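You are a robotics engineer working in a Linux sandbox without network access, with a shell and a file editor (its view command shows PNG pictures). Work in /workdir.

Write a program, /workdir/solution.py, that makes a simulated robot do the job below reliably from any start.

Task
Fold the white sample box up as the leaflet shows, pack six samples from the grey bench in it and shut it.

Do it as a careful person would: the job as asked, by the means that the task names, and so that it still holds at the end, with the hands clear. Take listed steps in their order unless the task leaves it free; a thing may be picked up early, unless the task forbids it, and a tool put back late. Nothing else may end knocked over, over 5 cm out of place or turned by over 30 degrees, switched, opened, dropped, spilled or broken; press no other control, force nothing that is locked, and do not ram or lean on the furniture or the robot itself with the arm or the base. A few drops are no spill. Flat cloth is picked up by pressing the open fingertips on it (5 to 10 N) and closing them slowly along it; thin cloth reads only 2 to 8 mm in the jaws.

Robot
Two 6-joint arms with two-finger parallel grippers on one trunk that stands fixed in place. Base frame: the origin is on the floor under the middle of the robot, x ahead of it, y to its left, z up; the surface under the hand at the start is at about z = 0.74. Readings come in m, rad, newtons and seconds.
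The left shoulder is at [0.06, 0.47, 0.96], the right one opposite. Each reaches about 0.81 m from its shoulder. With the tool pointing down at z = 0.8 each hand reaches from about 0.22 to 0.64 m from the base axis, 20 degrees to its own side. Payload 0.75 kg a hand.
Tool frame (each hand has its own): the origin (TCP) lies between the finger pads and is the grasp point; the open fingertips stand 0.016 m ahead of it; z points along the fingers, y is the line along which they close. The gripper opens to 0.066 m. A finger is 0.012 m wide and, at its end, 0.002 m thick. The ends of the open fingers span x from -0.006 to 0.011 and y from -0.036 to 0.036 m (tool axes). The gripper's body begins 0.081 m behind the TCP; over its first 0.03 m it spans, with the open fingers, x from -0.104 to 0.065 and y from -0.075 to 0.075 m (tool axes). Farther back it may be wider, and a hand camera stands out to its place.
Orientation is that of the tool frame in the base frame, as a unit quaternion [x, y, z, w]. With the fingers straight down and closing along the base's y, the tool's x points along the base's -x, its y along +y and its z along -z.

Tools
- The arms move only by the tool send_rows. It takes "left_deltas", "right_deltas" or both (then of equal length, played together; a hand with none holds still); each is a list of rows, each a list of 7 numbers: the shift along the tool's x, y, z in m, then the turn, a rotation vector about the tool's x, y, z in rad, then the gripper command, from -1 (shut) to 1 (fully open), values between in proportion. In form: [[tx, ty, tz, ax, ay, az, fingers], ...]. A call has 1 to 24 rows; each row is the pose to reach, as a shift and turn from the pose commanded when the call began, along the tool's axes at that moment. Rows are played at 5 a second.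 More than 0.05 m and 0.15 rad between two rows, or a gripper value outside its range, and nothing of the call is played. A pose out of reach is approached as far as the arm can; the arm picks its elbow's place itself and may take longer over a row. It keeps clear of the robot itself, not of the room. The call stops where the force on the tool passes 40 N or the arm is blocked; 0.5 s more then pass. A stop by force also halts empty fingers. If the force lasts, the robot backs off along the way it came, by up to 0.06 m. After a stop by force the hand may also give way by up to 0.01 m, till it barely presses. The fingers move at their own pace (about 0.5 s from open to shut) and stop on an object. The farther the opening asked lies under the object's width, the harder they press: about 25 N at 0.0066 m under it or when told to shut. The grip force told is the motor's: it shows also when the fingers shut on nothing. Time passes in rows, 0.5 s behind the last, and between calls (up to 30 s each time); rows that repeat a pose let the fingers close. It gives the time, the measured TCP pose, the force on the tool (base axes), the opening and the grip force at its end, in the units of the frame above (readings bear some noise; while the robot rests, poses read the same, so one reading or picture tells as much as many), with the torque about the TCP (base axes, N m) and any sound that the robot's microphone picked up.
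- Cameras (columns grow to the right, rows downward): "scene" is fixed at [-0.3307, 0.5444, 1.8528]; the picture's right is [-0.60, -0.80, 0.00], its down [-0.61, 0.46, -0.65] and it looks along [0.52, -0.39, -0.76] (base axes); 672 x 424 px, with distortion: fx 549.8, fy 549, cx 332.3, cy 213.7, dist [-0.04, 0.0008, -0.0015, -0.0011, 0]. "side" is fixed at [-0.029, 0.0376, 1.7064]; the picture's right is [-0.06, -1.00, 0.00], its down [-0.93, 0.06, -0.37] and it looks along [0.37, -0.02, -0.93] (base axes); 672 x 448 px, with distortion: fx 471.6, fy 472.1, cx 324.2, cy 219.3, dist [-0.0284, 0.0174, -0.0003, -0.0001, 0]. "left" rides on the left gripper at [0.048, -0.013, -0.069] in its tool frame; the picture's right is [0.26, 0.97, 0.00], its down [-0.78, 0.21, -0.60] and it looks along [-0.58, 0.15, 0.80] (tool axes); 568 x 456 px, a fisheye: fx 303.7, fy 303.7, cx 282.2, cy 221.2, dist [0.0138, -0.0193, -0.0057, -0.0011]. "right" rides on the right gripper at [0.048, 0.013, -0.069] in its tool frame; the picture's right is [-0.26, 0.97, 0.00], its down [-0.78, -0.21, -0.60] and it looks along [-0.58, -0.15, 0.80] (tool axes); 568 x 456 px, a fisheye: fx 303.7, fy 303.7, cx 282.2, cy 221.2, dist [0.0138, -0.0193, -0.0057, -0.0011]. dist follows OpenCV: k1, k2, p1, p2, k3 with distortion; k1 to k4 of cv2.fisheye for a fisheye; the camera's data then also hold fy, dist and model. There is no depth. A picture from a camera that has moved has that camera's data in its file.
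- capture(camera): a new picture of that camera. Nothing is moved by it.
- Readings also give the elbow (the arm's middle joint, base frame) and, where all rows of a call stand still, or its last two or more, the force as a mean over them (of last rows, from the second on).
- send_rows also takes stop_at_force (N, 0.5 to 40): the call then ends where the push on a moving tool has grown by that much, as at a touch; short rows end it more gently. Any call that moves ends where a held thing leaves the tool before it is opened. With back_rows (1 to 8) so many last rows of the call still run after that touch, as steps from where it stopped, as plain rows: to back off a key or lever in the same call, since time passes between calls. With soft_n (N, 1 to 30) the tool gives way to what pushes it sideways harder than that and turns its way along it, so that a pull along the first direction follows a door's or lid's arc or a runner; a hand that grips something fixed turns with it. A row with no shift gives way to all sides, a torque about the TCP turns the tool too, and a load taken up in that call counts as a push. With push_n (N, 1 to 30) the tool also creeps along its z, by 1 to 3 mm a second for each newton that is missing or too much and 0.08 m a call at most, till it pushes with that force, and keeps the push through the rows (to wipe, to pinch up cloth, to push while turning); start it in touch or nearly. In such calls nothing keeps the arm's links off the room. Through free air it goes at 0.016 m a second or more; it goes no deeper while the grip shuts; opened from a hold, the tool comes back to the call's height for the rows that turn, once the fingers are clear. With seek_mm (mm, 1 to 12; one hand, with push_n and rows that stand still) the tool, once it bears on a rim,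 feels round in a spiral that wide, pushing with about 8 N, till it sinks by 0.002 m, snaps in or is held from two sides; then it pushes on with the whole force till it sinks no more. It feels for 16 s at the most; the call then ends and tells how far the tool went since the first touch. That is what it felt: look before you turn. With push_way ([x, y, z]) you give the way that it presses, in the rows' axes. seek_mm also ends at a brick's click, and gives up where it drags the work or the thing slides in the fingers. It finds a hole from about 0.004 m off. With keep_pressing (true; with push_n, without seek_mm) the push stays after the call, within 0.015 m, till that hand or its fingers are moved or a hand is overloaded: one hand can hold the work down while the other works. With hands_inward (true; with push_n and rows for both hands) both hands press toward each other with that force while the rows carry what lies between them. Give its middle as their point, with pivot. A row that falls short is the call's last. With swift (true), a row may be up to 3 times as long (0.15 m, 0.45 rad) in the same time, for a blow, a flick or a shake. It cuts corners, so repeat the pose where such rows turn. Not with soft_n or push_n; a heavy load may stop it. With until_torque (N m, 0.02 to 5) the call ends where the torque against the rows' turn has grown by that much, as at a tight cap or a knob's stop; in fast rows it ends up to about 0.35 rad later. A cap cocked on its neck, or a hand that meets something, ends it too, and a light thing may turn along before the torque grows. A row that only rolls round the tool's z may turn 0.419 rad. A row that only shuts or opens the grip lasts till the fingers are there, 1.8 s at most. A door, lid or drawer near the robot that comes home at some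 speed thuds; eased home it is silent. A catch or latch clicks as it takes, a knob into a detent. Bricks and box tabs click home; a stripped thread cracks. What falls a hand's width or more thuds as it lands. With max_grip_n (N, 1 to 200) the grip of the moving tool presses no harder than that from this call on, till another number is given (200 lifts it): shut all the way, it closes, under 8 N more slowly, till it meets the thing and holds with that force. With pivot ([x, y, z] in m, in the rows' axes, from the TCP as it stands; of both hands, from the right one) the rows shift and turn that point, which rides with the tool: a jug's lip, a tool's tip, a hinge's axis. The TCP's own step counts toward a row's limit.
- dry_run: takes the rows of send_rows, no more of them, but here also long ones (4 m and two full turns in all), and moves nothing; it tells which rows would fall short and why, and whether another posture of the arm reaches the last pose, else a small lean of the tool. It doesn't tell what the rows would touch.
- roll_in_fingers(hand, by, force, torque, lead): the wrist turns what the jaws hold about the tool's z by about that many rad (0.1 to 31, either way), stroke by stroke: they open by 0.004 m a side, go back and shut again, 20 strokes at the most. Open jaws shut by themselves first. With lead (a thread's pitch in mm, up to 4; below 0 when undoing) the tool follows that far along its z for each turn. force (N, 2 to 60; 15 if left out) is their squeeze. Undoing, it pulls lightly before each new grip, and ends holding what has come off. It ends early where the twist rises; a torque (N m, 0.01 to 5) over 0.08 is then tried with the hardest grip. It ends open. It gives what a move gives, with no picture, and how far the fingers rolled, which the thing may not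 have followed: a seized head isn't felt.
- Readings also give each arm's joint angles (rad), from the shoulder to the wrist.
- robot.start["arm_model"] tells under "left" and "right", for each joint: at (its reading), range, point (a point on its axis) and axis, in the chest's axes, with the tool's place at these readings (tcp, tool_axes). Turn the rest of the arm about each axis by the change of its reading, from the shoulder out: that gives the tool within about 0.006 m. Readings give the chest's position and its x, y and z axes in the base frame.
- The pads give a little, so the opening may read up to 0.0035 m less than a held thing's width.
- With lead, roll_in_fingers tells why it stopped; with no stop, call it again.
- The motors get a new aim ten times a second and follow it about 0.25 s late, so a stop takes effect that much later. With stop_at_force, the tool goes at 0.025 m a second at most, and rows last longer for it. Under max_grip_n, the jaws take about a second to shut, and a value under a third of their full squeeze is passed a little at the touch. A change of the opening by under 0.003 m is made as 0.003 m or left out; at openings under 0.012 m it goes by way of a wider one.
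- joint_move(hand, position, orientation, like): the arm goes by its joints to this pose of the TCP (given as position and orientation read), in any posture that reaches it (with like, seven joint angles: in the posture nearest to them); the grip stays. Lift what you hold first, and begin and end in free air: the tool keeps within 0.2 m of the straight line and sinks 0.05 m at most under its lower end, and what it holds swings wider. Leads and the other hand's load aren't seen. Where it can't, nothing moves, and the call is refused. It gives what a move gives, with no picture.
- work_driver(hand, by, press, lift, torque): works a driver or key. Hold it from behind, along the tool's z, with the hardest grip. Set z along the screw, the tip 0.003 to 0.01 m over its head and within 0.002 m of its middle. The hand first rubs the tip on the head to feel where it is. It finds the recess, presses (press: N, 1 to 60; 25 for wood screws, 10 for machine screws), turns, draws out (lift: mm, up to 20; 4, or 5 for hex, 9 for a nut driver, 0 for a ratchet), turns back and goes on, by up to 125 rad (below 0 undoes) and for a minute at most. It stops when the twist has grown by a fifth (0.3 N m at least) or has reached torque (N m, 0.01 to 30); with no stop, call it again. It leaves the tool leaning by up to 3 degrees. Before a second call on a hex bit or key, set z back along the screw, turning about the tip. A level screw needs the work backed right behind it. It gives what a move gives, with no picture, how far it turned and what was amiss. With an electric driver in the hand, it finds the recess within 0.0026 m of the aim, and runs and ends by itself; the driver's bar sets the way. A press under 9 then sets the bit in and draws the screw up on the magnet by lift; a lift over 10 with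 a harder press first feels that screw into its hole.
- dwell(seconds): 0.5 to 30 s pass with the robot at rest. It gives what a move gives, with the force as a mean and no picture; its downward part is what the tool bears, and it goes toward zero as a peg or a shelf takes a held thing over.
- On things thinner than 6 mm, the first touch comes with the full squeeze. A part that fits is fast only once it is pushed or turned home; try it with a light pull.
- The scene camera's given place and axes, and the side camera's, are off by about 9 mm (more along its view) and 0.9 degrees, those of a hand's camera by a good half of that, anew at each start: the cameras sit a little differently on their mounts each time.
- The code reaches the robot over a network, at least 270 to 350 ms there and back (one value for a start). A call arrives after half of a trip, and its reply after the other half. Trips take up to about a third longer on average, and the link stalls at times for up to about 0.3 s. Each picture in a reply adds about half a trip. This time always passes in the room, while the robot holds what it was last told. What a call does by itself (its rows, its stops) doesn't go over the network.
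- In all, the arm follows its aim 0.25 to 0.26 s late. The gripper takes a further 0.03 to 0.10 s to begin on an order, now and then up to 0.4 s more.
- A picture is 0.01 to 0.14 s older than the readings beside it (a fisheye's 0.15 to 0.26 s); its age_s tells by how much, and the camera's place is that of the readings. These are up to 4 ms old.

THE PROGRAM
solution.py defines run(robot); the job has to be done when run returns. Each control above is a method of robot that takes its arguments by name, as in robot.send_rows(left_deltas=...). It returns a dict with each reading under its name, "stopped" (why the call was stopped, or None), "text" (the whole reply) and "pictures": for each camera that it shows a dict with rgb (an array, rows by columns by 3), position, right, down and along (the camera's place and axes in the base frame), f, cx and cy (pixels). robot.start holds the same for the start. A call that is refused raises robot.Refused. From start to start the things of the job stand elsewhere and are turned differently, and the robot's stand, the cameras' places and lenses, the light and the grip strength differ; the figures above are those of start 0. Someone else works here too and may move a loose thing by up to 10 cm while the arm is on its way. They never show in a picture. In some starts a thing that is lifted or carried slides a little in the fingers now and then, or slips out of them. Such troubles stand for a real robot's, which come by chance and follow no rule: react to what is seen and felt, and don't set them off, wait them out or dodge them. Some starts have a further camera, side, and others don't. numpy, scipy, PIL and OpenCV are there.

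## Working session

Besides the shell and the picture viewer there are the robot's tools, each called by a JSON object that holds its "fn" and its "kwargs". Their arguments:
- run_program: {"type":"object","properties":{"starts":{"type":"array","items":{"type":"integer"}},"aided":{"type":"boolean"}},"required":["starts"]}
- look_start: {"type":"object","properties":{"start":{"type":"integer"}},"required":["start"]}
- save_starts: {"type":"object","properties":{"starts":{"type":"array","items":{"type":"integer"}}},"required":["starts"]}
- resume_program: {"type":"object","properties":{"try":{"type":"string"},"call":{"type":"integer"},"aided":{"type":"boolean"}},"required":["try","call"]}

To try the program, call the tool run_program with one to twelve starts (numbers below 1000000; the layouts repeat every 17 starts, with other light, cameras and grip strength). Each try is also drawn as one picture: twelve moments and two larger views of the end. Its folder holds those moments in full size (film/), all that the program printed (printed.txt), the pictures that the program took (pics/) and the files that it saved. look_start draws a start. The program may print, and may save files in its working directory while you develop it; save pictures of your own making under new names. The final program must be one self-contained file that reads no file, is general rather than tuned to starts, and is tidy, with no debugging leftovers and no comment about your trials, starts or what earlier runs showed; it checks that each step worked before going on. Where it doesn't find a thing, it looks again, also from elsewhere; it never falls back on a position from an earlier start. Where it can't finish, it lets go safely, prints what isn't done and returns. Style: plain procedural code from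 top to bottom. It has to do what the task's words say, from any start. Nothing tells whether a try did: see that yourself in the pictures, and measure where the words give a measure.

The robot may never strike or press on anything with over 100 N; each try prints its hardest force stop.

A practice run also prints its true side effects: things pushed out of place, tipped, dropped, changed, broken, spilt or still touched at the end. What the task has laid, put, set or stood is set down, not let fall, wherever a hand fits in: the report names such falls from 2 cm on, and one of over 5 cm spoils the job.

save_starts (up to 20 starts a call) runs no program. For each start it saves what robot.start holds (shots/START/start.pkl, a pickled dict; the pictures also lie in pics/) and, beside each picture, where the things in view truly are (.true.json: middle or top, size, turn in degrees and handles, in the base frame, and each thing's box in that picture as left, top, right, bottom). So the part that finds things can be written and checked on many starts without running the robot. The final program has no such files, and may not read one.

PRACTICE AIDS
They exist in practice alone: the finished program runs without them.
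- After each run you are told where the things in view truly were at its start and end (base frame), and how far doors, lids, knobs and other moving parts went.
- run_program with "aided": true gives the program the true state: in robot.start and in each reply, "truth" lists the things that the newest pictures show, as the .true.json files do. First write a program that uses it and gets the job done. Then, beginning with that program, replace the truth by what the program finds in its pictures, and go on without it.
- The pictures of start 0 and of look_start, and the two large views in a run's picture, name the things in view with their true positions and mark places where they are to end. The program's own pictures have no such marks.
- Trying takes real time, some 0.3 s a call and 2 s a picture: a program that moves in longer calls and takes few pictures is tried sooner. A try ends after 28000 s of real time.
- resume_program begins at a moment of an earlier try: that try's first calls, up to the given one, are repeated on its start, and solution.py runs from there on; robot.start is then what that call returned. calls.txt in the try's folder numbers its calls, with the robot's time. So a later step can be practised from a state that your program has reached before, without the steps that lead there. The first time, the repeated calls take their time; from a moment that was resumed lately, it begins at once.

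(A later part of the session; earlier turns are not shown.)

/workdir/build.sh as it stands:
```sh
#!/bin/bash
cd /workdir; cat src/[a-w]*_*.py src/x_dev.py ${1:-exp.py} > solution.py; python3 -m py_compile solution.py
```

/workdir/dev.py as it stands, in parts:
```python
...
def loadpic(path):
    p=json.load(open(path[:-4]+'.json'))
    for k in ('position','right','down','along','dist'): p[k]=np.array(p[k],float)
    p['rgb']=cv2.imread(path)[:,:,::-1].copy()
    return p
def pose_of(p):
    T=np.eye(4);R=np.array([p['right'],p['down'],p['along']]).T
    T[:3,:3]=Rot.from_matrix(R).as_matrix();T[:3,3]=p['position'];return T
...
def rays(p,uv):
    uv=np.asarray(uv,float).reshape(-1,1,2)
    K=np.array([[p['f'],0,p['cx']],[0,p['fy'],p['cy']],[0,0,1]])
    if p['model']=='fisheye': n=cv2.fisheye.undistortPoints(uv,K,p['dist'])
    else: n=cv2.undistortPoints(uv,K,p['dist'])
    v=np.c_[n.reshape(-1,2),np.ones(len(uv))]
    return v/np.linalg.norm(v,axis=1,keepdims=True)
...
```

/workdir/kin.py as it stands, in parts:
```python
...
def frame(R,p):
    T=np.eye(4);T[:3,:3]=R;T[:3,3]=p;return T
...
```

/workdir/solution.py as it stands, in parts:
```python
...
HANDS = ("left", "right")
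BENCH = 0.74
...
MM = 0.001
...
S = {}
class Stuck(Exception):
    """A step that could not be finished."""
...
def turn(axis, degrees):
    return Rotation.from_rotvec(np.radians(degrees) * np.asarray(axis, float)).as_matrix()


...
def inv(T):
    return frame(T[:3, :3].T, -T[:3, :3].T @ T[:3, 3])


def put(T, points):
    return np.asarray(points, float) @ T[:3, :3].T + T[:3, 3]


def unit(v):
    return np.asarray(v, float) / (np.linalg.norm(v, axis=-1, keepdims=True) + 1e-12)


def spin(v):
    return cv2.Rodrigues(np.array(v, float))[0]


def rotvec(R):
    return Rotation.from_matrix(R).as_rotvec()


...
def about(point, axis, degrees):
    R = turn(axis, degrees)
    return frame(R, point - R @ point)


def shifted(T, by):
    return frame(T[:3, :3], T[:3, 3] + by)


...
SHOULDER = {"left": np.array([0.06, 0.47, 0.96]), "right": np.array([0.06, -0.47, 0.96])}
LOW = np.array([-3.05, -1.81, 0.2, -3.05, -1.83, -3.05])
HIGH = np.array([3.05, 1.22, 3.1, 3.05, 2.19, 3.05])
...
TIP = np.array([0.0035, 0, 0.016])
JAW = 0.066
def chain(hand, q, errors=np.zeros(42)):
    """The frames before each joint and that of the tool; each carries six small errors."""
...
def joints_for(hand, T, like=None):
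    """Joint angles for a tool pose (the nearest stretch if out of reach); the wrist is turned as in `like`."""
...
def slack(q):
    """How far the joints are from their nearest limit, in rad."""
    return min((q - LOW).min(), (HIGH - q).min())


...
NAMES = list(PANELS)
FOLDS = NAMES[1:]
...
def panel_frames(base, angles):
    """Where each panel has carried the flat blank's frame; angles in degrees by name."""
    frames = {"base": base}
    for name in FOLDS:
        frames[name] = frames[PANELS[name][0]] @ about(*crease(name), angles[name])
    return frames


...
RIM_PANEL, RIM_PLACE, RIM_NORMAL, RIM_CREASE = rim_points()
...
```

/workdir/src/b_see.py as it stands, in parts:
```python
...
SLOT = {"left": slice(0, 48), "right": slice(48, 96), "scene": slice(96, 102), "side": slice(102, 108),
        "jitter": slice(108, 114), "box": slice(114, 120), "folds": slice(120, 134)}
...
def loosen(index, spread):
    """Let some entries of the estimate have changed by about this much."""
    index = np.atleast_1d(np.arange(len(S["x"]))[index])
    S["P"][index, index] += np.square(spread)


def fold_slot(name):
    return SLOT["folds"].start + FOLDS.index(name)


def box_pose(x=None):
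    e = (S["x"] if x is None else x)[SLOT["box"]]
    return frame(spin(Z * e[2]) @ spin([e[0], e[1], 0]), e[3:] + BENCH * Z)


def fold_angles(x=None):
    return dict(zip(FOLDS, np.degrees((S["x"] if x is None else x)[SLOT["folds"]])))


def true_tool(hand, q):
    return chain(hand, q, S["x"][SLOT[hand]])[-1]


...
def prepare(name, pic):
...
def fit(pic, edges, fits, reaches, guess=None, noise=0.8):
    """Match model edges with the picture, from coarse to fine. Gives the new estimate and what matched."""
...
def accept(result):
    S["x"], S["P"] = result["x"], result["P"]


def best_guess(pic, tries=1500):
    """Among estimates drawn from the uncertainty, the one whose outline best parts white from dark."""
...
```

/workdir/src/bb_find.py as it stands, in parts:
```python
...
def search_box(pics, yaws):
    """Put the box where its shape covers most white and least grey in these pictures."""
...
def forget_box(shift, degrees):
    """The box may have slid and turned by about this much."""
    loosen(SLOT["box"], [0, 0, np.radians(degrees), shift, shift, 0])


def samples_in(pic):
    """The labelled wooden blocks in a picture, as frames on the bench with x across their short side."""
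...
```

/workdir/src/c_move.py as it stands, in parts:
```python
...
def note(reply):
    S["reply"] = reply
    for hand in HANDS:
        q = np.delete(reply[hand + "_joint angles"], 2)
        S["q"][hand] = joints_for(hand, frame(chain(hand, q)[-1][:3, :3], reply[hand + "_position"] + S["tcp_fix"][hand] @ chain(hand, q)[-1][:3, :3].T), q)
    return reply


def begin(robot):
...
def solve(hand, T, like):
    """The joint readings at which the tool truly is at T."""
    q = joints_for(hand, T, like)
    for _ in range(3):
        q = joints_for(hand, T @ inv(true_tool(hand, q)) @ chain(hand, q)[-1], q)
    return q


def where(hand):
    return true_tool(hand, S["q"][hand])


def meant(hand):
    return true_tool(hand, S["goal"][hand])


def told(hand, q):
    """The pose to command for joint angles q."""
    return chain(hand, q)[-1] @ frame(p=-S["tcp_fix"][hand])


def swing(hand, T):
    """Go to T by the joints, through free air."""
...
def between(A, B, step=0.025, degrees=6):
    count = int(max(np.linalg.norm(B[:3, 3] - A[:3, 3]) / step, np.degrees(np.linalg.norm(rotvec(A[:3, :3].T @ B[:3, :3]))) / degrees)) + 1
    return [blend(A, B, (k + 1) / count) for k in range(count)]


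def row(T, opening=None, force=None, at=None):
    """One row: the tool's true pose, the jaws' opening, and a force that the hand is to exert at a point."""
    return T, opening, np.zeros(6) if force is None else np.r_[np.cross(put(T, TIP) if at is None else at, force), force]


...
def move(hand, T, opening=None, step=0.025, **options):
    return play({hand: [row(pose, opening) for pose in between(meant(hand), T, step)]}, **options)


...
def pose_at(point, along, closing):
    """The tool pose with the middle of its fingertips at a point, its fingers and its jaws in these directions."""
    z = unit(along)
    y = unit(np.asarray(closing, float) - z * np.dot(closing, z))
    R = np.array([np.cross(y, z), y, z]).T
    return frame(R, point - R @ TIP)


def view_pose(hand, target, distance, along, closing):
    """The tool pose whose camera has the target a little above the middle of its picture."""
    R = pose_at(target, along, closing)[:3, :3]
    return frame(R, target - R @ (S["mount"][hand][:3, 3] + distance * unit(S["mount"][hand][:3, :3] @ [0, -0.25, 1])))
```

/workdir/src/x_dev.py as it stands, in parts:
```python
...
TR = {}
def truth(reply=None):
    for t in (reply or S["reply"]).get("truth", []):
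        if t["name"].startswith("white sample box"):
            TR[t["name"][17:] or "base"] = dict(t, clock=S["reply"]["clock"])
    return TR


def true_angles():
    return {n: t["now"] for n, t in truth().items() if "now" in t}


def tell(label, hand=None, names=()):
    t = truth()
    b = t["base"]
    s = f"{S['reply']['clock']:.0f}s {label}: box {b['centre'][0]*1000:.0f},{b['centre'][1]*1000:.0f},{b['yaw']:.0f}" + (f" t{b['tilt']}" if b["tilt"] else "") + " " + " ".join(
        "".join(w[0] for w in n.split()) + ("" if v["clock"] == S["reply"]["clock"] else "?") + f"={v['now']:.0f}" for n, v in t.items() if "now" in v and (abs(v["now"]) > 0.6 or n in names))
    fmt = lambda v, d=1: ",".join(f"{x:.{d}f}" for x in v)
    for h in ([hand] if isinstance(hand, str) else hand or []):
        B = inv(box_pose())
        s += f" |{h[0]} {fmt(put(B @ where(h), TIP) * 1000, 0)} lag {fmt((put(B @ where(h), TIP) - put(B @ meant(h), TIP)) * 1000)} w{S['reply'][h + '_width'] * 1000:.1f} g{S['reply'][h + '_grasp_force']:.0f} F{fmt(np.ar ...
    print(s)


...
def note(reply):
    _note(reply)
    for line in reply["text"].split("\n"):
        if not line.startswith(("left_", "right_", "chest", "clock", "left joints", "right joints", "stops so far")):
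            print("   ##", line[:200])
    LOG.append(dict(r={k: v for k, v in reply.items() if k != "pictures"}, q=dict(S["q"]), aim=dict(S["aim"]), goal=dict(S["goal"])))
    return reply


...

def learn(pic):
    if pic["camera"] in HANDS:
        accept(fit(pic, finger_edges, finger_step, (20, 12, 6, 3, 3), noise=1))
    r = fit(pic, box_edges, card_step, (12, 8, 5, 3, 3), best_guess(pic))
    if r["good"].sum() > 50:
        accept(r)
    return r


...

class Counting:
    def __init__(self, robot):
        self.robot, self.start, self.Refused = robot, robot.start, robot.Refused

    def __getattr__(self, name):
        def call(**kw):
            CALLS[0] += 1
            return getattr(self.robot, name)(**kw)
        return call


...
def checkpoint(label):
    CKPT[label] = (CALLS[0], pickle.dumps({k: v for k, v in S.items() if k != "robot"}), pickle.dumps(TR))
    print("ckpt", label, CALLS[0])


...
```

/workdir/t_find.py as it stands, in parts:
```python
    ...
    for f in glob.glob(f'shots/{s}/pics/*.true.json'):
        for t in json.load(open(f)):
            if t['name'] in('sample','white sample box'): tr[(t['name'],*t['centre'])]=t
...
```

```bash
cd /workdir; sed -i "s/for t in json.load(open(f)):/for t in json.load(open(f))['things']:/" t_find.py; python3 t_find.py
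```

```text
0 box err [-25.   7.] -1 0.3s n=6 | scene 3 25,4 | right 4 27,6 | left 1 20,3 | side 5 9,2
1 box err [ 0. -1.] 0 0.2s n=6 | scene 1 24,88 | right 5 7,2 | left 3 35,1 | side 4 17,1
2 box err [11. -6.] 1 0.2s n=6 | scene 0  | right 5 22,3 | left 2 22,71 | side 5 13,5
3 box err [ 4. -1.] -1 0.2s n=6 | scene 1 15,83 | right 4 31,6 | left 1 7,2 | side 3 12,2
4 box err [ -8. -12.] -1 0.3s n=6 | scene 1 22,80 | right 5 17,4 | left 2 34,0 | side 5 16,1
5 box err [ 9. -7.] 0 0.3s n=6 | scene 2 31,87 | right 3 19,4 | left 1 9,2 | side 4 12,2
6 box err [12.  4.] 2 0.2s n=6 | scene 2 28,5 | right 4 23,5 | left 2 28,2 | side 5 13,2
7 box err [-15.   1.] 0 0.3s n=6 | scene 1 15,87 | right 3 33,2 | left 3 22,5 | side 3 13,2
8 box err [ 3. -1.] -2 0.3s n=6 | scene 0  | right 5 16,2 | left 1 17,0 | side 4 13,3
9 box err [-1.  3.] 0 0.3s n=6 | scene 0  | right 2 16,4 | left 2 17,2 | side 4 17,90
10 box err [-6. -3.] -1 0.2s n=6 | scene 0  | right 2 9,2 | left 1 36,0 | side 3 11,1
11 box err [ 8. 10.] -1 0.2s n=6 | scene 1 37,88 | right 5 25,4 | left 2 21,2 | side 3 24,89
12 box err [ 3. -7.] 0 0.2s n=6 | scene 1 15,83 | right 3 14,3 | left 2 18,4 | side 3 5,2
13 box err [8. 7.] 2 0.2s n=6 | scene 2 27,88 | right 2 10,0 | left 0  | side 3 13,87
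14 box err [ 1. -6.] -1 0.2s n=6 | scene 2 24,84 | right 3 6,3 | left 0  | side 3 18,86
15 box err [ 2. -6.] 0 0.2s n=6 | scene 0  | right 4 21,4 | left 2 32,4 | side 4 11,3
16 box err [-12.  10.] -1 0.3s n=6 | scene 0  | right 3 17,3 | left 1 35,3 | side 5 16,2
```

```bash
cd /workdir; cat > tmp/t1.py <<'E'
import glob,pickle,json,sys,time
exec(''.join(open(f).read() for f in sorted(glob.glob('src/[a-c]*_*.py'))))
def reach(hand,T):
    q=joints_for(hand,T); return slack(q) if np.linalg.norm(chain(hand,q)[-1][:3,3]-T[:3,3])<1e-4 else -1
for s in range(17):
    tr={}
    for f in glob.glob(f'shots/{s}/pics/*.true.json'):
        for t in json.load(open(f))['things']:
            if t['name']=='sample': tr[tuple(t['centre'])]=t
    out=f'{s}: '
    for t in sorted(tr.values(),key=lambda t:-t['centre'][1]):
        c=np.array(t['centre']); res=[]
        for extra in (0,90):
            R=turn(Z,t['yaw']+extra); best=None
            for lean in range(0,60,5):
                for sg in (1,-1):
                    for fl in (1,-1):
                        T=pose_at(c,turn(R[:,0],sg*lean)@-Z,R[:,0]*fl)
                        if best is None and reach('right',T)>0.08: best=lean
            res.append(best)
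        out+=f"({c[0]*1000:.0f},{c[1]*1000:.0f}) {res[0]}/{res[1]}  "
    print(out)
E
python3 tmp/t1.py
```

```text
0: (546,-45) None/20  (358,-46) 0/0  (223,-75) 0/0  (450,-128) 0/0  (309,-141) 0/0  (362,-223) 0/0  
1: (543,-86) 10/None  (316,-118) 0/0  (417,-132) 0/0  (510,-205) 0/0  (352,-233) 0/0  (432,-264) 0/0  
2: (531,20) 30/None  (394,12) 0/0  (601,-61) None/None  (413,-70) 0/0  (499,-82) 0/0  (527,-165) 0/0  
3: (340,5) 0/0  (435,-10) 5/5  (257,-58) 0/0  (486,-97) 0/0  (360,-164) 0/0  (521,-180) 0/0  
4: (322,-17) 0/0  (506,-23) 15/None  (407,-31) 0/0  (257,-117) 0/0  (530,-123) 0/0  (352,-126) 0/0  
5: (323,-21) 0/0  (577,-66) 25/None  (480,-95) 0/0  (575,-146) 5/None  (473,-185) 0/0  (363,-187) 0/0  
6: (318,-50) 0/0  (430,-75) 0/0  (530,-113) 0/0  (300,-153) 0/0  (388,-158) 0/0  (378,-231) 0/0  
7: (318,-102) 0/0  (405,-112) 0/0  (488,-149) 0/0  (519,-224) 0/0  (422,-239) 0/0  (321,-248) 0/0  
8: (495,26) None/20  (283,18) 0/0  (385,16) 0/0  (587,-20) None/None  (284,-64) 0/0  (471,-121) 0/0  
9: (555,-9) 30/None  (372,-27) 0/0  (476,-50) 0/0  (378,-109) 0/0  (475,-125) 0/0  (554,-133) 5/5  
10: (546,19) None/None  (264,-12) 0/0  (459,-16) 5/10  (540,-112) 5/5  (274,-123) 0/0  (387,-132) 0/0  
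11: (313,-37) 0/0  (414,-45) 0/0  (547,-108) 5/None  (347,-136) 0/0  (551,-187) 0/0  (462,-192) 0/0  
12: (368,-35) 0/0  (592,-58) 30/None  (471,-72) 0/0  (304,-130) 0/0  (570,-154) 5/5  (465,-196) 0/0  
13: (507,-94) 0/0  (586,-95) 20/None  (404,-106) 0/0  (524,-204) 0/0  (604,-223) 5/5  (417,-224) 0/0  
14: (535,58) 45/None  (428,-7) 0/0  (309,-21) 0/0  (405,-90) 0/0  (302,-117) 0/0  (526,-139) 0/0  
15: (334,-52) 0/0  (434,-83) 0/0  (547,-102) 20/5  (424,-162) 0/0  (584,-186) 5/5  (347,-189) 0/0  
16: (560,-3) 30/None  (466,-34) None/5  (365,-41) 0/0  (543,-134) 0/0  (376,-159) 0/0  (492,-218) 0/0  
```

```bash
cd /workdir; python3 - <<'E'
from dev import *
a=loadpic('shots/0/pics/000_side.png'); b=loadpic('shots/0/pics/000_scene.png')
def plane(p,u,v):
    r=rays(p,[u,v])@pose_of(p)[:3,:3].T; n=np.cross(r[0],r[1]); return n/np.linalg.norm(n),p['position']
for ua,va,ub,vb in (((323,103),(306,0),(272,163),(225,75)),((132,150),(100,5),(135,252),(83,160))):
    n1,o1=plane(a,ua,va); n2,o2=plane(b,ub,vb); d=np.cross(n1,n2); d/=np.linalg.norm(d)*np.sign(d[2])
    p=np.linalg.solve([n1,n2,[0,0,1]],[n1@o1,n2@o2,.74]); print(p,d,np.degrees(np.arccos(d[2])))
E
```

```text
[ 0.6912 -0.0024  0.74  ] [0.5138 0.1193 0.8496] 31.837024322932766
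[0.5576 0.452  0.74  ] [0.6973 0.0088 0.7167] 44.21418697825916
```

```bash
cd /workdir; cat >> src/c_move.py <<'E'


def finger_at(point, along, closing, opening):
    """The tool pose with the inner edge of one fingertip at a point; the other finger lies toward `closing`."""
    T = pose_at(point, along, closing)
    return shifted(T, T[:3, 1] * opening / 2)


def flipped(T, stalk):
    """The same grip, turned so that the side with the long camera stalk faces that way."""
    if T[:3, 0] @ stalk <= 0:
        return T
    return pose_at(put(T, TIP), T[:3, 2], -T[:3, 1])


def travel(hand, T, opening=None, height=0.09):
    """Up, across by the joints with the fingertips at least this high, and down to T."""
    start = meant(hand)
    up, over = (shifted(P, Z * max(0, BENCH + height - put(P, TIP)[2])) for P in (start, T))
    a, b = solve(hand, up, S["goal"][hand]), solve(hand, over, None)
    across = [true_tool(hand, q) for q in np.linspace(a, b, 13)]
    count = max(len(between(P, Q, 0.04 / 12, 7.5 / 12)) for P, Q in zip(across, across[1:]))
    across = [true_tool(hand, q) for q in np.linspace(a, b, count + 1)[1:]]
    across = [shifted(P, Z * max(0, BENCH + height - put(P, TIP)[2])) for P in across]
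    rows = [row(P) for P in between(start, up, 0.02)] + [row(P, opening) for P in across + between(over, T, 0.02)]
    if not play({hand: rows}):
        raise Stuck(f"the {hand} hand was stopped on its way")
E
cat > src/d_job.py <<'E'


# ---------------------------------------------------------------- looking

def look(camera):
    """Take a picture and bring the estimate into line with it."""
    pic = picture(camera)
    result = fit(pic, box_edges, card_step, (12, 8, 5, 3, 3), best_guess(pic))
    if result["good"].sum() > 30:
        accept(result)
    return pic


def on_box(x, y, z=0):
    return put(box_pose(), np.array([x, y, z]) * MM)


def box_way(x, y, z=0):
    return box_pose()[:3, :3] @ unit([x, y, z])


def own_side(hand):
    return np.sign(SHOULDER[hand][1])


def withdraw(hand):
    travel(hand, pose_at([0.33, 0.33 * own_side(hand), 0.98], -Z, Y))


def survey():
    """Find the blank, and learn from it where the hands and cameras truly are."""
    pics = [prepare(name, pic) for name, pic in S["robot"].start["pictures"].items()]
    for pic in pics:
        if pic["camera"] in HANDS:
            accept(fit(pic, finger_edges, finger_step, (20, 12, 6, 3, 3), noise=1))
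    S["x"][SLOT["box"]] = [0, 0, 0, 0.4, 0.2, 0]
    search_box(pics, range(-60, 61, 4))
    for hand in HANDS:
        swing(hand, where(hand))
    withdraw("right")
    for target, along, closing in (((0, 0), (0, 0, -1), Y), ((0, 30), (0, -0.3, -1), X), ((-20, 20), (0.4, 0, -1), X + Y), ((0, 0), (0, -0.2, -1), Y - X)):
        travel("left", view_pose("left", on_box(*target), 0.21, along, closing))
        look("left")
    withdraw("left")
    for along, closing in (((0.3, 0.6, -1), Y - X), ((0.2, 0.7, -1), Y), ((0.3, 0.4, -1), 0.3 * Y - X)):
        travel("right", view_pose("right", on_box(0, -110), 0.25, along, closing))
        look("right")


# ---------------------------------------------------------------- samples

BODY = np.array([(x, y, z) for z, xs, ys in ((-76, (-22, 22), (-75, 75)), (-69, (65,), (-25, 25)), (-85, (-104,), (-22, 22)))
                 for x in xs for y in ys]) * MM


def room_gap(T):
    """How far the hand's body keeps from the robot's platform and from the leaflet."""
    x, y, z = put(T, BODY).T
    return min(np.maximum(x - 0.18, z - 0.83).min(), np.maximum(0.585 + 0.55 * (z - BENCH) - x, -0.12 - y).min())


def reach_slack(hand, T):
    q = solve(hand, T, None)
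    return slack(q) - 20 * np.linalg.norm(true_tool(hand, q)[:3, 3] - T[:3, 3])


def find_samples():
    """All six samples, from as many views as it takes."""
    found = []
    for x, y, closing in ((0.42, -0.12, Y), (0.5, -0.1, Y - X), (0.32, -0.15, Y + 0.5 * X), (0.45, -0.3, Y), (0.4, 0.0, Y - X), (0.5, -0.2, -X)):
        target = np.array([x, y, BENCH])
        travel("right", view_pose("right", target, 0.3, unit(target - SHOULDER["right"]) - 1.6 * Z, closing), JAW)
        for T in samples_in(picture("right")):
            found = [F for F in found if np.linalg.norm(F[:3, 3] - T[:3, 3]) > 0.035] + [T]
        if len(found) == 6:
            return found
    raise Stuck(f"I see {len(found)} samples, not six")


def sample_grip(sample, others):
    """The handiest grip on a sample, as a pose in its frame; None if it is out of reach."""
    best, grip = 0, None
    for yaw in (0, 90, 180, 270):
        for lean in range(-30, 31, 10):
            for roll in (-8, 0, 8):
                R = turn(Z, yaw) @ turn(X, lean) @ turn(Y, roll)
                G = pose_at(Z * 0.008, -R[:, 2], R[:, 0])
                T = sample @ G
                fingers = put(T, [TIP + Y * 0.037, TIP - Y * 0.037])
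                free = min([(abs(put(inv(O), fingers))[:, :2] - SAMPLE[:2] / 2).max(1).min() for O in others], default=1)
                score = 100 - abs(lean) / 2 - 2 * abs(roll) - 20 * (yaw % 180 > 0) - 5000 * max(0, 0.01 - free) - 40 * (T[0, 0] > 0)
                if score > best and room_gap(T) > 0.015 and reach_slack("right", T) > 0.08:
                    best, grip = score, G
    return grip


def see_sample(sample):
    """The sample nearest to where this one was, in a new picture; None if there is none about."""
    seen = [T for T in samples_in(picture("right")) if np.linalg.norm(T[:3, 3] - sample[:3, 3]) < 0.025]
    if seen:
        return seen[0] if seen[0][:3, 0] @ sample[:3, 0] > 0 else seen[0] @ frame(turn(Z, 180))


def holding():
    return 0.038 < S["reply"]["right_width"] < 0.06 and S["reply"]["right_grasp_force"] > 5


def pick(sample, others):
    """Take a sample with the right hand. Gives the grip, or None if that failed."""
    grip = sample_grip(sample, others)
    if grip is None:
        towards = unit((SHOULDER["right"] - sample[:3, 3]) * [1, 1, 0])
        T = pose_at(sample[:3, 3] + Z * (SAMPLE[2] + 0.004), -towards - Z, np.cross(-towards, -Z))
        travel("right", shifted(T, Z * 0.015), 0.016)
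        slide("right", T, shifted(T, towards * 0.08), 7)
        return None
    travel("right", shifted(sample @ grip, Z * 0.06), JAW, 0.07)
    sample = see_sample(sample)
    if sample is None:
        return None
    T = sample @ grip
    rows = [row(P) for P in between(meant("right"), shifted(T, Z * 0.025), 0.015) + between(shifted(T, Z * 0.025), T, 0.008)]
    play({"right": rows + [row(T)] + [row(T, 0)] * 4})
    if holding():
        return grip
    play({"right": [row(meant("right"), JAW)] * 2})


def set_down(T, height):
    """Carry the held sample to a tool pose and let go. False if it was lost on the way."""
    travel("right", shifted(T, Z * 0.012), height=height)
    held, width = holding(), S["reply"]["right_width"]
    if held:
        play({"right": [row(shifted(T, Z * 0.005)), row(T), row(T, force=-3 * Z), row(T, force=-3 * Z)] + [row(T, min(JAW, width + 0.01))] * 3})
    return held


def clear_bench():
    """Put the samples aside, so that the box can come to where both hands reach it."""
    samples = find_samples()
    spots = [frame(turn(Z, 0), [x, y, BENCH]) for y in (-0.375, -0.295) for x in (0.59, 0.51, 0.43, 0.35)]
    for _ in range(20):
        samples.sort(key=lambda T: np.linalg.norm(T[:3, 3] - [0.4, -0.35, BENCH]))
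        todo = [T for T in samples if T[1, 3] > -0.28]
        if not todo:
            return
        sample, others = todo[0], [T for T in samples if T is not todo[0]]
        grip = pick(sample, others)
        if grip is not None:
            places = [spot @ frame(turn(Z, yaw)) for spot in spots for yaw in (0, 180, 90, 270)
                      if all(np.linalg.norm(spot[:3, 3] - T[:3, 3]) > 0.072 for T in others)]
            place = next(P for P in places if reach_slack("right", P @ grip) > 0.1 and (P @ grip)[0, 0] < 0.5)
            if set_down(place @ grip, 0.045):
                samples = others + [place]
                continue
        samples = find_samples()
    raise Stuck("the samples could not be put aside")


# ---------------------------------------------------------------- holding and sliding the box

def slide(hand, A, B, press):
    """Press the fingertips on something at A and draw it along to B."""
    way = unit(B[:3, 3] - A[:3, 3])
    rows = [row(P) for P in between(meant(hand), A, 0.006)] + [row(A, force=-Z * press * k) for k in (0.5, 1, 1)]
    rows += [row(P, force=(0.4 * way - Z) * press) for P in between(A, B, 0.012, 2.5)]
    play({hand: rows + [row(B, force=-Z * press)] * 2 + [row(B), row(shifted(B, Z * 0.01)), row(shifted(B, Z * 0.02))]})


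def pin_pose(hand, x, y, lean):
    side = own_side(hand)
    return pose_at(on_box(x, y, 3 + 5 * np.sin(np.radians(lean))), turn(box_way(-side, 0), lean) @ -Z, box_way(side, 0))


def pin(hand, x, y, lean=30, press=18):
    """Hold the card down with both fingertips."""
    travel(hand, shifted(pin_pose(hand, x, y, lean), Z * 0.02), 0.06)
    look(hand)
    T = pin_pose(hand, x, y, lean)
    play({hand: [row(P) for P in between(meant(hand), T, 0.006)] + [row(T, force=-Z * press * k) for k in (0.3, 0.6, 1)]})


def unpin(hand):
    T = meant(hand)
    play({hand: [row(T, force=-Z * 8), row(T)] + [row(shifted(T, Z * up)) for up in (0.008, 0.02)]})


def shift_box(hand, x, y, at=(0, 0), lean=15):
    """Slide the box square to the robot, with its base's middle at x, y."""
    goal = frame(p=[x, y, BENCH])
    for _ in range(4):
        travel(hand, shifted(pin_pose(hand, *at, lean), Z * 0.05), JAW)
        look(hand)
        miss = goal @ inv(box_pose())
        if np.linalg.norm(on_box(0, 0) - goal[:3, 3]) < 0.008 and np.linalg.norm(rotvec(miss[:3, :3])) < 0.05:
            return
        T = pin_pose(hand, *at, lean)
        slide(hand, T, miss @ T, 10)
        S["x"][SLOT["box"]] = [0, 0, 0, x, y, 0]
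        forget_box(0.008, 3)
    raise Stuck("the box would not slide")


# ---------------------------------------------------------------- flaps that lie flat

# name: the crease's point to work at, the way out to the free edge, the flap's depth
FLAPS = {"left side": ((-96.5, 30), (-1, 0), 45), "right side": ((96.5, 30), (1, 0), 45), "inner wall": ((0, -130), (0, -1), 45.5),
         "left lid wing": ((-92.5, 230), (-1, 0), 36.2), "right lid wing": ((92.5, 230), (1, 0), 36.2), "lid flap": ((0, 279.5), (0, 1), 36.1)}


def ray(out, degrees):
    """The direction that many degrees up and over from `out`."""
    return out * np.cos(np.radians(degrees)) + Z * np.sin(np.radians(degrees))


def set_fold(name, degrees, spread):
    S["x"][fold_slot(name)] = np.radians(degrees)
    loosen(fold_slot(name), np.radians(spread))


def lift_edge(hand, name, stalk, top=60, press=20, squeeze=12):
    """Start a fold: one fingertip holds the card down behind the crease, the other pinches the edge up."""
    point, way, depth = FLAPS[name]
    inset = 62 - 3 - depth

    def pinch(angle, gap=0.0, force=0.0, push=0.0, lift=0.0, opening=None):
        out, origin = box_way(*way), on_box(*point, 1.5)
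        edge = origin + (ray(out, angle) * (depth + gap) + ray(out, angle - 90) * 1.5) * MM
        edge = edge + ray(out, 90 + 0.7 * angle) * 0.0006 * 0
        inner = origin + (-out * inset + Z * (1.5 + 2 * np.sin(np.radians(0.7 * angle)))) * MM
        width = np.linalg.norm(edge - inner)
        T = flipped(pose_at((edge + inner) / 2 + Z * lift, np.cross(np.cross(out, Z), unit(edge - inner)) * -1, edge - inner), stalk)
        return row(T, width if opening is None else opening, -Z * force - out * push, inner + 0.15 * (edge - inner) * (angle == 0))

    travel(hand, pinch(0, 4, lift=0.03)[0], pinch(0, 4)[1])
    look(hand)
    move(hand, pinch(0, 4, lift=0.005)[0], step=0.01)
    settle(hand, pinch(0, 4, lift=0.005)[0])
    tell("hover", hand)
    play({hand: [pinch(0, 4, lift=0.002), pinch(0, 4), pinch(0, 4, 4), pinch(0, 4, 8), pinch(0, 4, 8), pinch(0, 2, 8), pinch(0, 0, 8), pinch(0, -1, 8)]})
    tell("edge", hand)
    play({hand: [pinch(0, 0, press * k, 4 * k, opening=S["opening"][hand]) for k in (0.7, 1)] + [pinch(0, 0, press, 4, opening=0)] * 4}, max_grip_n=squeeze)
    tell("squeeze", hand)
    play({hand: [pinch(angle, 0, press, 3, opening=0) for angle in np.linspace(0, top, 19)[1:]]})
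    tell("lifted", hand)
    play({hand: [pinch(angle, 0, press * k, opening=0) for angle, k in zip(np.linspace(top, top / 2, 5), (1, 1, 0.9, 0.8, 0.7))]
          + [pinch(top / 2, 6, 8), pinch(top / 2, 6, 3), pinch(top / 2, 6), pinch(top / 2, 6, lift=0.005)]})
    T = meant(hand)
    move(hand, shifted(T, -T[:3, 2] * 0.04), step=0.015, max_grip_n=200)
    set_fold(name, 0.6 * (top - 13), 10)
    forget_box(0.002, 1)
    tell("rest", hand)


def press_over(hand, name, stalk, top):
    """Push a started flap over with the inner face of one finger."""
    point, way, depth = FLAPS[name]
    opening = 0.025

    def push(angle, force=0.0, gap=0.0):
        out, origin = box_way(*way), on_box(*point, 1.5)
        reach = np.interp(angle, [70, 100], [min(12, depth * np.sin(np.radians(first)) - 5), 11])
        tip = origin + (ray(out, angle) * depth + ray(out, angle - 90) * 1.5 - ray(out, max(angle, 85)) * reach + out * gap) * MM
        return row(flipped(finger_at(tip, -Z, -out, opening), stalk), opening, ray(out, max(angle, 45) + 90) * force, tip)

    first = fold_angles()[name]
    travel(hand, shifted(push(first, gap=6)[0], Z * 0.04), opening)
    look(hand)
    first = fold_angles()[name]
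    rows = [row(P) for P in between(meant(hand), push(first, gap=6)[0], 0.01)] + [push(first, gap=6), push(first, gap=2)]
    play({hand: rows + [push(angle, min(5, 2 + (angle - first) / 5)) for angle in np.arange(first, 90, 6)]})
    tell("upright", hand)
    play({hand: [push(angle, 5) for angle in np.linspace(90, top, 14)] + [push(top, 5)]})
    tell(f"over {top}", hand)
    picture(hand)
    rest = 0.6 * (top - 13)
    play({hand: [push(angle, 5 * (angle - rest) / (top - rest)) for angle in np.linspace(top, rest - 10, 10)]})
    set_fold(name, rest, 8)
    forget_box(0.001, 0.5)
    move(hand, shifted(meant(hand), Z * 0.04), step=0.015)
    tell("rest", hand)
E
python3 - <<'E'
import re
s=open('/workdir/src/x_dev.py').read()
a=s.index('def learn(pic):'); b=s.index('class Counting:')
s=s[:a]+'''def cheat(*names):
    for n, a in true_angles().items():
        if n in FOLDS and (n in names or not names) and TR[n]["clock"] == S["reply"]["clock"]:
            S["x"][fold_slot(n)] = np.radians(a)


_look = look
def look(camera):
    pic = _look(camera)
    t = truth().get("base")
    if t and not OFFLINE:
        e = S["x"][SLOT["box"]]
        f = fold_angles()
        bad = " ".join("".join(w[0] for w in n.split()) + f"{f[n]:.0f}/{v:.0f}" for n, v in true_angles().items() if n in f and abs(f[n] - v) > 3)
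        d = (e[3:5] - t["centre"][:2]) * 1000
        if bad or abs(d).max() > 2.5 or VERBOSE:
            print(f"   look {camera} err {d[0]:.0f},{d[1]:.0f},{np.degrees(e[2]) - t['yaw']:.1f} {bad}")
    return pic


OFFLINE = VERBOSE = False


'''+s[b:]
s=s.replace('''    t = truth()
    b = t["base"]''','''    if OFFLINE:
        return OFFLINE(label)
    t = truth()
    if "base" not in t:
        return print(f"{S['reply']['clock']:.0f}s {label}")
    b = t["base"]''')
open('/workdir/src/x_dev.py','w').write(s)
E
cat > off.py <<'E'
# offline kinematic check: python3 off.py  (runs offline(robot) of exp.py against a perfectly tracking fake robot)
import glob,pickle,sys
from scipy.spatial import cKDTree
exec(''.join(open(f).read() for f in sorted(glob.glob('src/[a-x]*_*.py')))+open(sys.argv[1] if len(sys.argv)>1 else 'exp.py').read())
def boxpts(x,y,z,d=10):
    g=[np.linspace(a,b,max(2,int((b-a)/d)+1)) for a,b in (x,y,z)]
    return np.stack(np.meshgrid(*g),-1).reshape(-1,3)
BODYP=np.r_[boxpts((-22,22),(-75,75),(-103,-76)),boxpts((-104,-60),(-22,22),(-125,-85)),boxpts((-60,30),(-30,30),(-200,-103),15),boxpts((38,65),(-22,22),(-80,-59))]*MM
def fingers(w):
    P=[]
    for z in np.linspace(8,-76,15):
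        d=16-z; hx=min(28,5+d*0.34); t=min(28,1.5+d*0.45)
        P+=[(3.5*(d<30)+sx*hx,s*(w*500+y),z) for s in(-1,1) for sx in(-1,0,1) for y in (d*0.087,t)]
    return np.array(P)*MM
W={}
class Fake:
    Refused=Exception
    def __init__(s):
        s.start=pickle.load(open('shots/7/start.pkl','rb')); s.n=0; s.t=0
    def reply(s):
        r={'stopped':None,'text':'','clock':s.t}
        for h in HANDS:
            q=S['goal'][h]; r[h+'_joint angles']=np.insert(q,2,0); r[h+'_position']=told(h,q)[:3,3]; r[h+'_width']=max(S['opening'][h],0.045 if S.get('fakehold') else 0); r[h+'_grasp_force']=20
        return r
    def send_rows(s,**k):
        for h in HANDS:
            rows=k.get(h+'_deltas')
            if rows:
                s.t+=len(rows)*.2+.9; prev=np.eye(4)
                for r in rows:
                    T=frame(spin(r[3:6]),r[:3]); d=inv(prev)@T; prev=T
                    if np.linalg.norm(d[:3,3])>.05 or np.linalg.norm(rotvec(d[:3,:3]))>.15: print('!!! STEP',h,np.linalg.norm(d[:3,3]),np.linalg.norm(rotvec(d[:3,:3])))
        return s.reply()
    def joint_move(s,**k): return s.reply()
    def dwell(s,**k): return s.reply()
def low(k,v,extra=''):
    if v<W.get(k,(9,))[0]: W[k]=(v,extra)
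def cloud(h,T,w): return put(T,np.r_[BODYP,fingers(w)])
_play=play
def play(paths,**o):
    for h,path in paths.items():
        oh=HANDS[h=='left']; tree=cKDTree(cloud(oh,meant(oh),S['opening'][oh])); w=S['opening'][h]; q=S['goal'][h]
        fr=panel_frames(box_pose(),fold_angles())
        bp=cKDTree(np.concatenate([put(fr[n],RIM_PLACE[RIM_PANEL==i]) for i,n in enumerate(NAMES)]))
        for T,op,_ in path:
            w=w if op is None else op; q=solve(h,T,q); j=np.minimum(q-LOW,HIGH-q)
            low('slack',j.min(),f'{h[0]}{j.argmin()+1}'); low('pitch',abs(q[4]),h[0]); low('miss',-np.linalg.norm(true_tool(h,q)[:3,3]-T[:3,3]),h[0])
            B=put(T,BODYP); low('bench',B[:,2].min()-BENCH,h[0]); low('room',room_gap(T),h[0]); low('hands',tree.query(cloud(h,T,w))[0].min()); low('box',bp.query(B)[0].min(),h[0])
    return _play(paths,**o)
def OFFLINE(label):
    if W: print(f"{S['robot'].t:4.0f} {label:12s}",' '.join(f"{k} {v*(1 if k in('slack','pitch') else 1000):.{2 if k in('slack','pitch') else 0}f}{e}" for k,(v,e) in W.items()))
    W.clear()
picture=look=lambda c:None
settle=lambda *a,**k:None
r=Fake(); begin(r)
for h in HANDS: S['aim'][h]=told(h,S['q'][h])
offline(r)
E
cat > exp.py <<'E'


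def sides(top=(150, 165)):
    for name in ("left side", "right side"):
        lift_edge("left", name, Y)
    pin("right", 0, -62)
    tell("pin", "right")
    for name, t in zip(("left side", "right side"), top):
        cheat()
        press_over("left", name, Y, t)


def offline(robot):
    S["x"][SLOT["box"]] = [0, 0, 0, 0.41, 0.1, 0]
    withdraw("right"); withdraw("left"); tell("start")
    sides()


def experiment(robot):
    begin(robot)
    survey(); tell("surveyed")
    clear_bench(); tell("cleared")
    withdraw("right")
    shift_box("left", 0.41, 0.1); tell("shifted")
    checkpoint("shifted")
    sides()
    checkpoint("sides")
E
python3 off.py
```

```text
   ## 
   ## 
   5 start        slack 0.44l5 pitch 1.34r miss -0r bench 315r room 235r hands 139 box 314l
   ## 
   ## 
  11 hover        slack 0.45l6 pitch 0.70l miss -0l bench 80l room 37l hands 355 box 79l
   ## 
  13 edge         slack 0.45l6 pitch 0.69l miss -0l bench 75l room 37l hands 375 box 74l
   ## 
  15 squeeze      slack 0.45l6 pitch 0.69l miss -0l bench 75l room 38l hands 376 box 74l
   ## 
  20 lifted       slack 0.30l2 pitch 0.73l miss -0l bench 38l room 42l hands 373 box 45l
   ## 
   ## 
  24 rest         slack 0.30l2 pitch 1.10l miss -0l bench 38l room 80l hands 364 box 45l
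   ## 
   ## 
  29 hover        slack 0.13l2 pitch 1.27l miss -0l bench 80l room 34l hands 344 box 79l
   ## 
  31 edge         slack 0.12l2 pitch 1.31l miss -0l bench 75l room 31l hands 404 box 74l
   ## 
  33 squeeze      slack 0.13l2 pitch 1.31l miss -0l bench 75l room 33l hands 404 box 74l
   ## 
  38 lifted       slack -0.04l6 pitch 0.55l miss -0l bench 38l room 39l hands 382 box 45l
   ## 
   ## 
  42 rest         slack -0.07l6 pitch 0.55l miss -0l bench 38l room 94l hands 371 box 45l
   ## 
   ## 
  49 pin          slack 0.28r2 pitch 0.69r miss -0r bench 40r room 142r hands 22 box 43r
   ## 
   ## 
  56 upright      slack 0.49l6 pitch 0.73l miss -0l bench 84l room 26l hands 2 box 62l
   ## 
  60 over 150     slack 0.57l6 pitch 0.85l miss -0l bench 95l room 70l hands 22 box 89l
   ## 
   ## 
  64 rest         slack 0.55l6 pitch 0.82l miss -0l bench 95l room 57l hands 22 box 74l
   ## 
   ## 
  72 upright      slack 0.11l2 pitch 0.98l miss -0l bench 84l room 26l hands 1 box 62l
   ## 
  76 over 165     slack 0.33l2 pitch 1.05l miss -0l bench 87l room 84l hands 22 box 82l
   ## 
   ## 
  80 rest         slack 0.31l2 pitch 1.05l miss -0l bench 87l room 78l hands 22 box 76l
```

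```bash
cd /workdir; sed -i 's/        if not line.startswith(("left_"/        if line and not line.startswith(("left_"/' src/x_dev.py
sed -i 's/(-96.5, 30)/(-96.5, 40)/; s/((96.5, 30)/((96.5, 40)/' src/d_job.py
sed -i 's/lift_edge("left", name, Y)/lift_edge("left", name, -Y)/; s/pin("right", 0, -62)/pin("right", 0, -65, 38)/' exp.py; python3 off.py | grep -v -e edge -e squeeze; ./build.sh
```

```text
   5 start        slack 0.44l5 pitch 1.34r miss -0r bench 315r room 235r hands 139 box 314l
  11 hover        slack 0.68l2 pitch 0.70l miss -0l bench 80l room 37l hands 304 box 79l
  20 lifted       slack 0.30l2 pitch 0.72l miss -0l bench 38l room 42l hands 335 box 43l
  24 rest         slack 0.30l2 pitch 1.09l miss -0l bench 38l room 80l hands 318 box 43l
  29 hover        slack 0.14l2 pitch 1.27l miss -0l bench 80l room 34l hands 296 box 79l
  38 lifted       slack 0.18l2 pitch 0.55l miss -0l bench 38l room 39l hands 348 box 43l
  42 rest         slack 0.40l2 pitch 0.55l miss -0l bench 38l room 94l hands 334 box 43l
  49 pin          slack 0.32r2 pitch 0.59r miss -0r bench 27r room 137r hands 6 box 30r
  61 upright      slack 0.50l6 pitch 0.71l miss -0l bench 84l room 26l hands 11 box 62l
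  65 over 150     slack 0.59l6 pitch 0.83l miss -0l bench 95l room 70l hands 40 box 89l
  70 rest         slack 0.57l6 pitch 0.81l miss -0l bench 95l room 57l hands 40 box 74l
  77 upright      slack 0.15l2 pitch 0.96l miss -0l bench 84l room 26l hands 8 box 62l
  81 over 165     slack 0.35l2 pitch 1.03l miss -0l bench 87l room 84l hands 40 box 82l
  85 rest         slack 0.33l2 pitch 1.03l miss -0l bench 87l room 78l hands 39 box 76l
```

{"fn": "run_program", "kwargs": {"starts": [7,2], "aided": true}}

```text
start 7: the program crashed; ended at 166 s after 65 calls; force stops 0; side effects: none; picture: runs/015_start7/film.png
truly, at the start (base frame, m): white sample box middle [0.389, 0.145, 0.741], turned 8.0 degrees; sample middle [0.488, -0.149, 0.749], turned -88.0 degrees; white sample box inside top [0.389, 0.146, 0.743], turned 8.0 degrees; sample middle [0.519, -0.224, 0.749], turned -82.0 degrees; sample middle [0.422, -0.239, 0.749], turned -78.0 degrees; sample middle [0.321, -0.248, 0.749], turned -67.0 degrees; sample middle [0.405, -0.112, 0.749], turned -96.0 degrees; sample middle [0.318, -0.102, 0.749], turned -119.0 degrees; white sample box front wall middle [0.403, 0.041, 0.741], turned to -0.0 degrees (shut 90.0, open 0.0); white sample box left front ear middle [0.285, 0.023, 0.741], turned to -0.0 degrees (shut 90.0, open 0.0); white sample box wall top middle [0.406, 0.016, 0.741], turned to -0.0 degrees (shut 90.0, open 0.0); white sample box inner wall middle [0.41, -0.01, 0.741], turned to 0.0 degrees (shut 90.0, open 0.0); white sample box left side middle [0.271, 0.129, 0.741], turned to 0.0 degrees (shut 90.0, open 0.0); white sample box right front ear middle [0.521, 0.054, 0.741], turned to -0.0 degrees (shut 90.0,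 open 0.0); white sample box back wall middle [0.375, 0.248, 0.741], turned to -0.0 degrees (shut 90.0, open 0.0); white sample box right side middle [0.507, 0.16, 0.741], turned to 0.0 degrees (shut 90.0, open 0.0)
truly, at the end (base frame, m): white sample box middle [0.409, 0.104, 0.742], turned 5.0 degrees; sample middle [0.592, -0.373, 0.749], turned -180.0 degrees; white sample box inside top [0.409, 0.106, 0.743], turned 5.0 degrees; sample middle [0.511, -0.372, 0.749], turned -180.0 degrees; sample middle [0.429, -0.369, 0.749], turned -179.0 degrees; sample middle [0.348, -0.367, 0.749], turned -178.0 degrees; sample middle [0.592, -0.291, 0.749], turned -180.0 degrees; sample middle [0.51, -0.292, 0.749], turned -179.0 degrees; white sample box back wall middle [0.401, 0.208, 0.741], turned to -0.0 degrees (shut 90.0, open 0.0); white sample box front wall middle [0.418, 0.0, 0.742], turned to 0.0 degrees (shut 90.0, open 0.0); white sample box left side middle [0.291, 0.094, 0.742], turned to 0.1 degrees (shut 90.0, open 0.0); white sample box right side middle [0.528, 0.114, 0.742], turned to 0.1 degrees (shut 90.0, open 0.0); white sample box wall top middle [0.42, -0.025, 0.742], turned to 0.0 degrees (shut 90.0, open 0.0); white sample box inner wall middle [0.422, -0.051, 0.742], turned to -0.0 degrees (shut 90.0, open 0.0); white sample box left back ear middle [0.282, 0.198, 0.742], turned to 0.1 degrees (shut 90.0, open 0.0); white sample box right back ear middle [0.519, 0.218, 0.742], turned to 0.1 degrees (shut 90.0, open 0.0)
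truly, parts that move: white sample box front wall turns from 90 (shut) to 0 (open) degrees: -0 at the start, -0 to -0 on the way, 0 at the end; white sample box left front ear turns from 90 (shut) to 0 (open) degrees: -0 at the start, -0 to -0 on the way, 0 at the end; white sample box wall top turns from 90 (shut) to 0 (open) degrees: -0 at the start, -0 to -0 on the way, 0 at the end; white sample box inner wall turns from 90 (shut) to 0 (open) degrees: 0 at the start, 0 to 0 on the way, -0 at the end; white sample box left side turns from 90 (shut) to 0 (open) degrees: 0 at the start, 0 to 0.1 on the way, 0.1 at the end; white sample box right front ear turns from 90 (shut) to 0 (open) degrees: -0 at the start, -0 to -0 on the way, 0 at the end; white sample box back wall turns from 90 (shut) to 0 (open) degrees: -0 at the start, -0 to -0 on the way, -0 at the end; white sample box right side turns from 90 (shut) to 0 (open) degrees: 0 at the start, 0 to 0.1 on the way, 0.1 at the end
   look left err 5,-2,-0.2 
   look left err 5,-2,-0.5 
   look left err 6,-1,-0.3 
   look right err 5,-3,-0.4 
   look right err 2,-6,-1.0 
   look right err 3,-5,-1.0 
33s surveyed: box 389,145,8 
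130s cleared: box 389,145,8 
   look left err 2,-5,-1.0 
   look left err 2,-5,-0.6 
   look left err 1,-4,-0.5 
   look left err 1,-5,-0.8 
Traceback (most recent call last):
  File "solution.py", line 1058, in run
    experiment(robot)
    ~~~~~~~~~~^^^^^^^
  File "solution.py", line 1097, in experiment
    shift_box("left", 0.41, 0.1); tell("shifted")
    ~~~~~~~~~^^^^^^^^^^^^^^^^^^^
  File "solution.py", line 862, in shift_box
    raise Stuck("the box would not slide")
<run_path>.Stuck: the box would not slide

start 2: the program crashed; ended at 183 s after 67 calls; force stops 0; side effects: none; picture: runs/015_start2/film.png
truly, at the start (base frame, m): white sample box middle [0.465, 0.236, 0.741], turned 31.0 degrees; sample middle [0.601, -0.061, 0.749], turned -93.0 degrees; white sample box inside top [0.464, 0.238, 0.743], turned 31.0 degrees; sample middle [0.499, -0.082, 0.749], turned -85.0 degrees; sample middle [0.413, -0.07, 0.749], turned -60.0 degrees; sample middle [0.527, -0.165, 0.749], turned -94.0 degrees; sample middle [0.531, 0.02, 0.749], turned -68.0 degrees; sample middle [0.394, 0.012, 0.749], turned -81.0 degrees; white sample box left side middle [0.363, 0.175, 0.741], turned to 0.0 degrees (shut 90.0, open 0.0); white sample box left front ear middle [0.417, 0.084, 0.741], turned to -0.0 degrees (shut 90.0, open 0.0); white sample box left back ear middle [0.31, 0.265, 0.741], turned to 0.0 degrees (shut 90.0, open 0.0); white sample box front wall middle [0.518, 0.147, 0.741], turned to -0.0 degrees (shut 90.0, open 0.0); white sample box back wall middle [0.412, 0.326, 0.741], turned to -0.0 degrees (shut 90.0, open 0.0); white sample box wall top middle [0.532, 0.125, 0.741], turned to -0.0 degrees (shut 90.0, open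 0.0); white sample box inner wall middle [0.545, 0.103, 0.741], turned to 0.0 degrees (shut 90.0, open 0.0); white sample box left lid wing middle [0.266, 0.358, 0.741], turned to 0.0 degrees (shut 90.0, open 0.0)
truly, at the end (base frame, m): white sample box middle [0.418, 0.098, 0.742], turned 16.0 degrees; sample middle [0.596, -0.373, 0.749], turned -180.0 degrees; white sample box inside top [0.418, 0.1, 0.743], turned 16.0 degrees; sample middle [0.515, -0.374, 0.749], turned -180.0 degrees; sample middle [0.434, -0.377, 0.749], turned -175.0 degrees; sample middle [0.353, -0.374, 0.749], turned -179.0 degrees; sample middle [0.597, -0.296, 0.749], turned -180.0 degrees; sample middle [0.515, -0.294, 0.749], turned -180.0 degrees; white sample box back wall middle [0.39, 0.198, 0.742], turned to 0.0 degrees (shut 90.0, open 0.0); white sample box front wall middle [0.447, -0.002, 0.742], turned to 0.0 degrees (shut 90.0, open 0.0); white sample box right side middle [0.533, 0.13, 0.742], turned to 0.0 degrees (shut 90.0, open 0.0); white sample box left side middle [0.304, 0.065, 0.742], turned to 0.0 degrees (shut 90.0, open 0.0); white sample box wall top middle [0.454, -0.027, 0.742], turned to 0.0 degrees (shut 90.0, open 0.0); white sample box right back ear middle [0.504, 0.23, 0.742], turned to 0.1 degrees (shut 90.0, open 0.0); white sample box left back ear middle [0.276, 0.165, 0.742], turned to 0.1 degrees (shut 90.0, open 0.0); white sample box inner wall middle [0.461, -0.052, 0.742], turned to 0.0 degrees (shut 90.0, open 0.0)
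truly, parts that move: white sample box left side turns from 90 (shut) to 0 (open) degrees: 0 at the start, 0 to 0 on the way, 0 at the end; white sample box left front ear turns from 90 (shut) to 0 (open) degrees: -0 at the start, -0 to -0 on the way, 0 at the end; white sample box left back ear turns from 90 (shut) to 0 (open) degrees: 0 at the start, 0 to 0.1 on the way, 0.1 at the end; white sample box front wall turns from 90 (shut) to 0 (open) degrees: -0 at the start, -0 to -0 on the way, 0 at the end; white sample box back wall turns from 90 (shut) to 0 (open) degrees: -0 at the start, -0 to -0 on the way, 0 at the end; white sample box wall top turns from 90 (shut) to 0 (open) degrees: -0 at the start, -0 to -0 on the way, 0 at the end; white sample box inner wall turns from 90 (shut) to 0 (open) degrees: 0 at the start, 0 to 0 on the way, 0 at the end; white sample box left lid wing turns from 90 (shut) to 0 (open) degrees: 0 at the start, 0 to 0 on the way, 0 at the end
   look left err -7,-4,4.2 
   look left err -5,3,1.5 
   look left err -2,3,-0.1 
   look right err -5,-3,-0.8 
   look right err -4,-2,-0.6 
   look right err -3,-2,-0.5 
35s surveyed: box 465,236,31 
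139s cleared: box 465,236,31 
   look left err -4,-1,-0.5 
   look left err -5,-3,-0.7 
   look left err -5,-3,-0.9 
   look left err -4,-2,-0.3 
Traceback (most recent call last):
  File "solution.py", line 1058, in run
    experiment(robot)
    ~~~~~~~~~~^^^^^^^
  File "solution.py", line 1097, in experiment
    shift_box("left", 0.41, 0.1); tell("shifted")
    ~~~~~~~~~^^^^^^^^^^^^^^^^^^^
  File "solution.py", line 862, in shift_box
    raise Stuck("the box would not slide")
<run_path>.Stuck: the box would not slide
```

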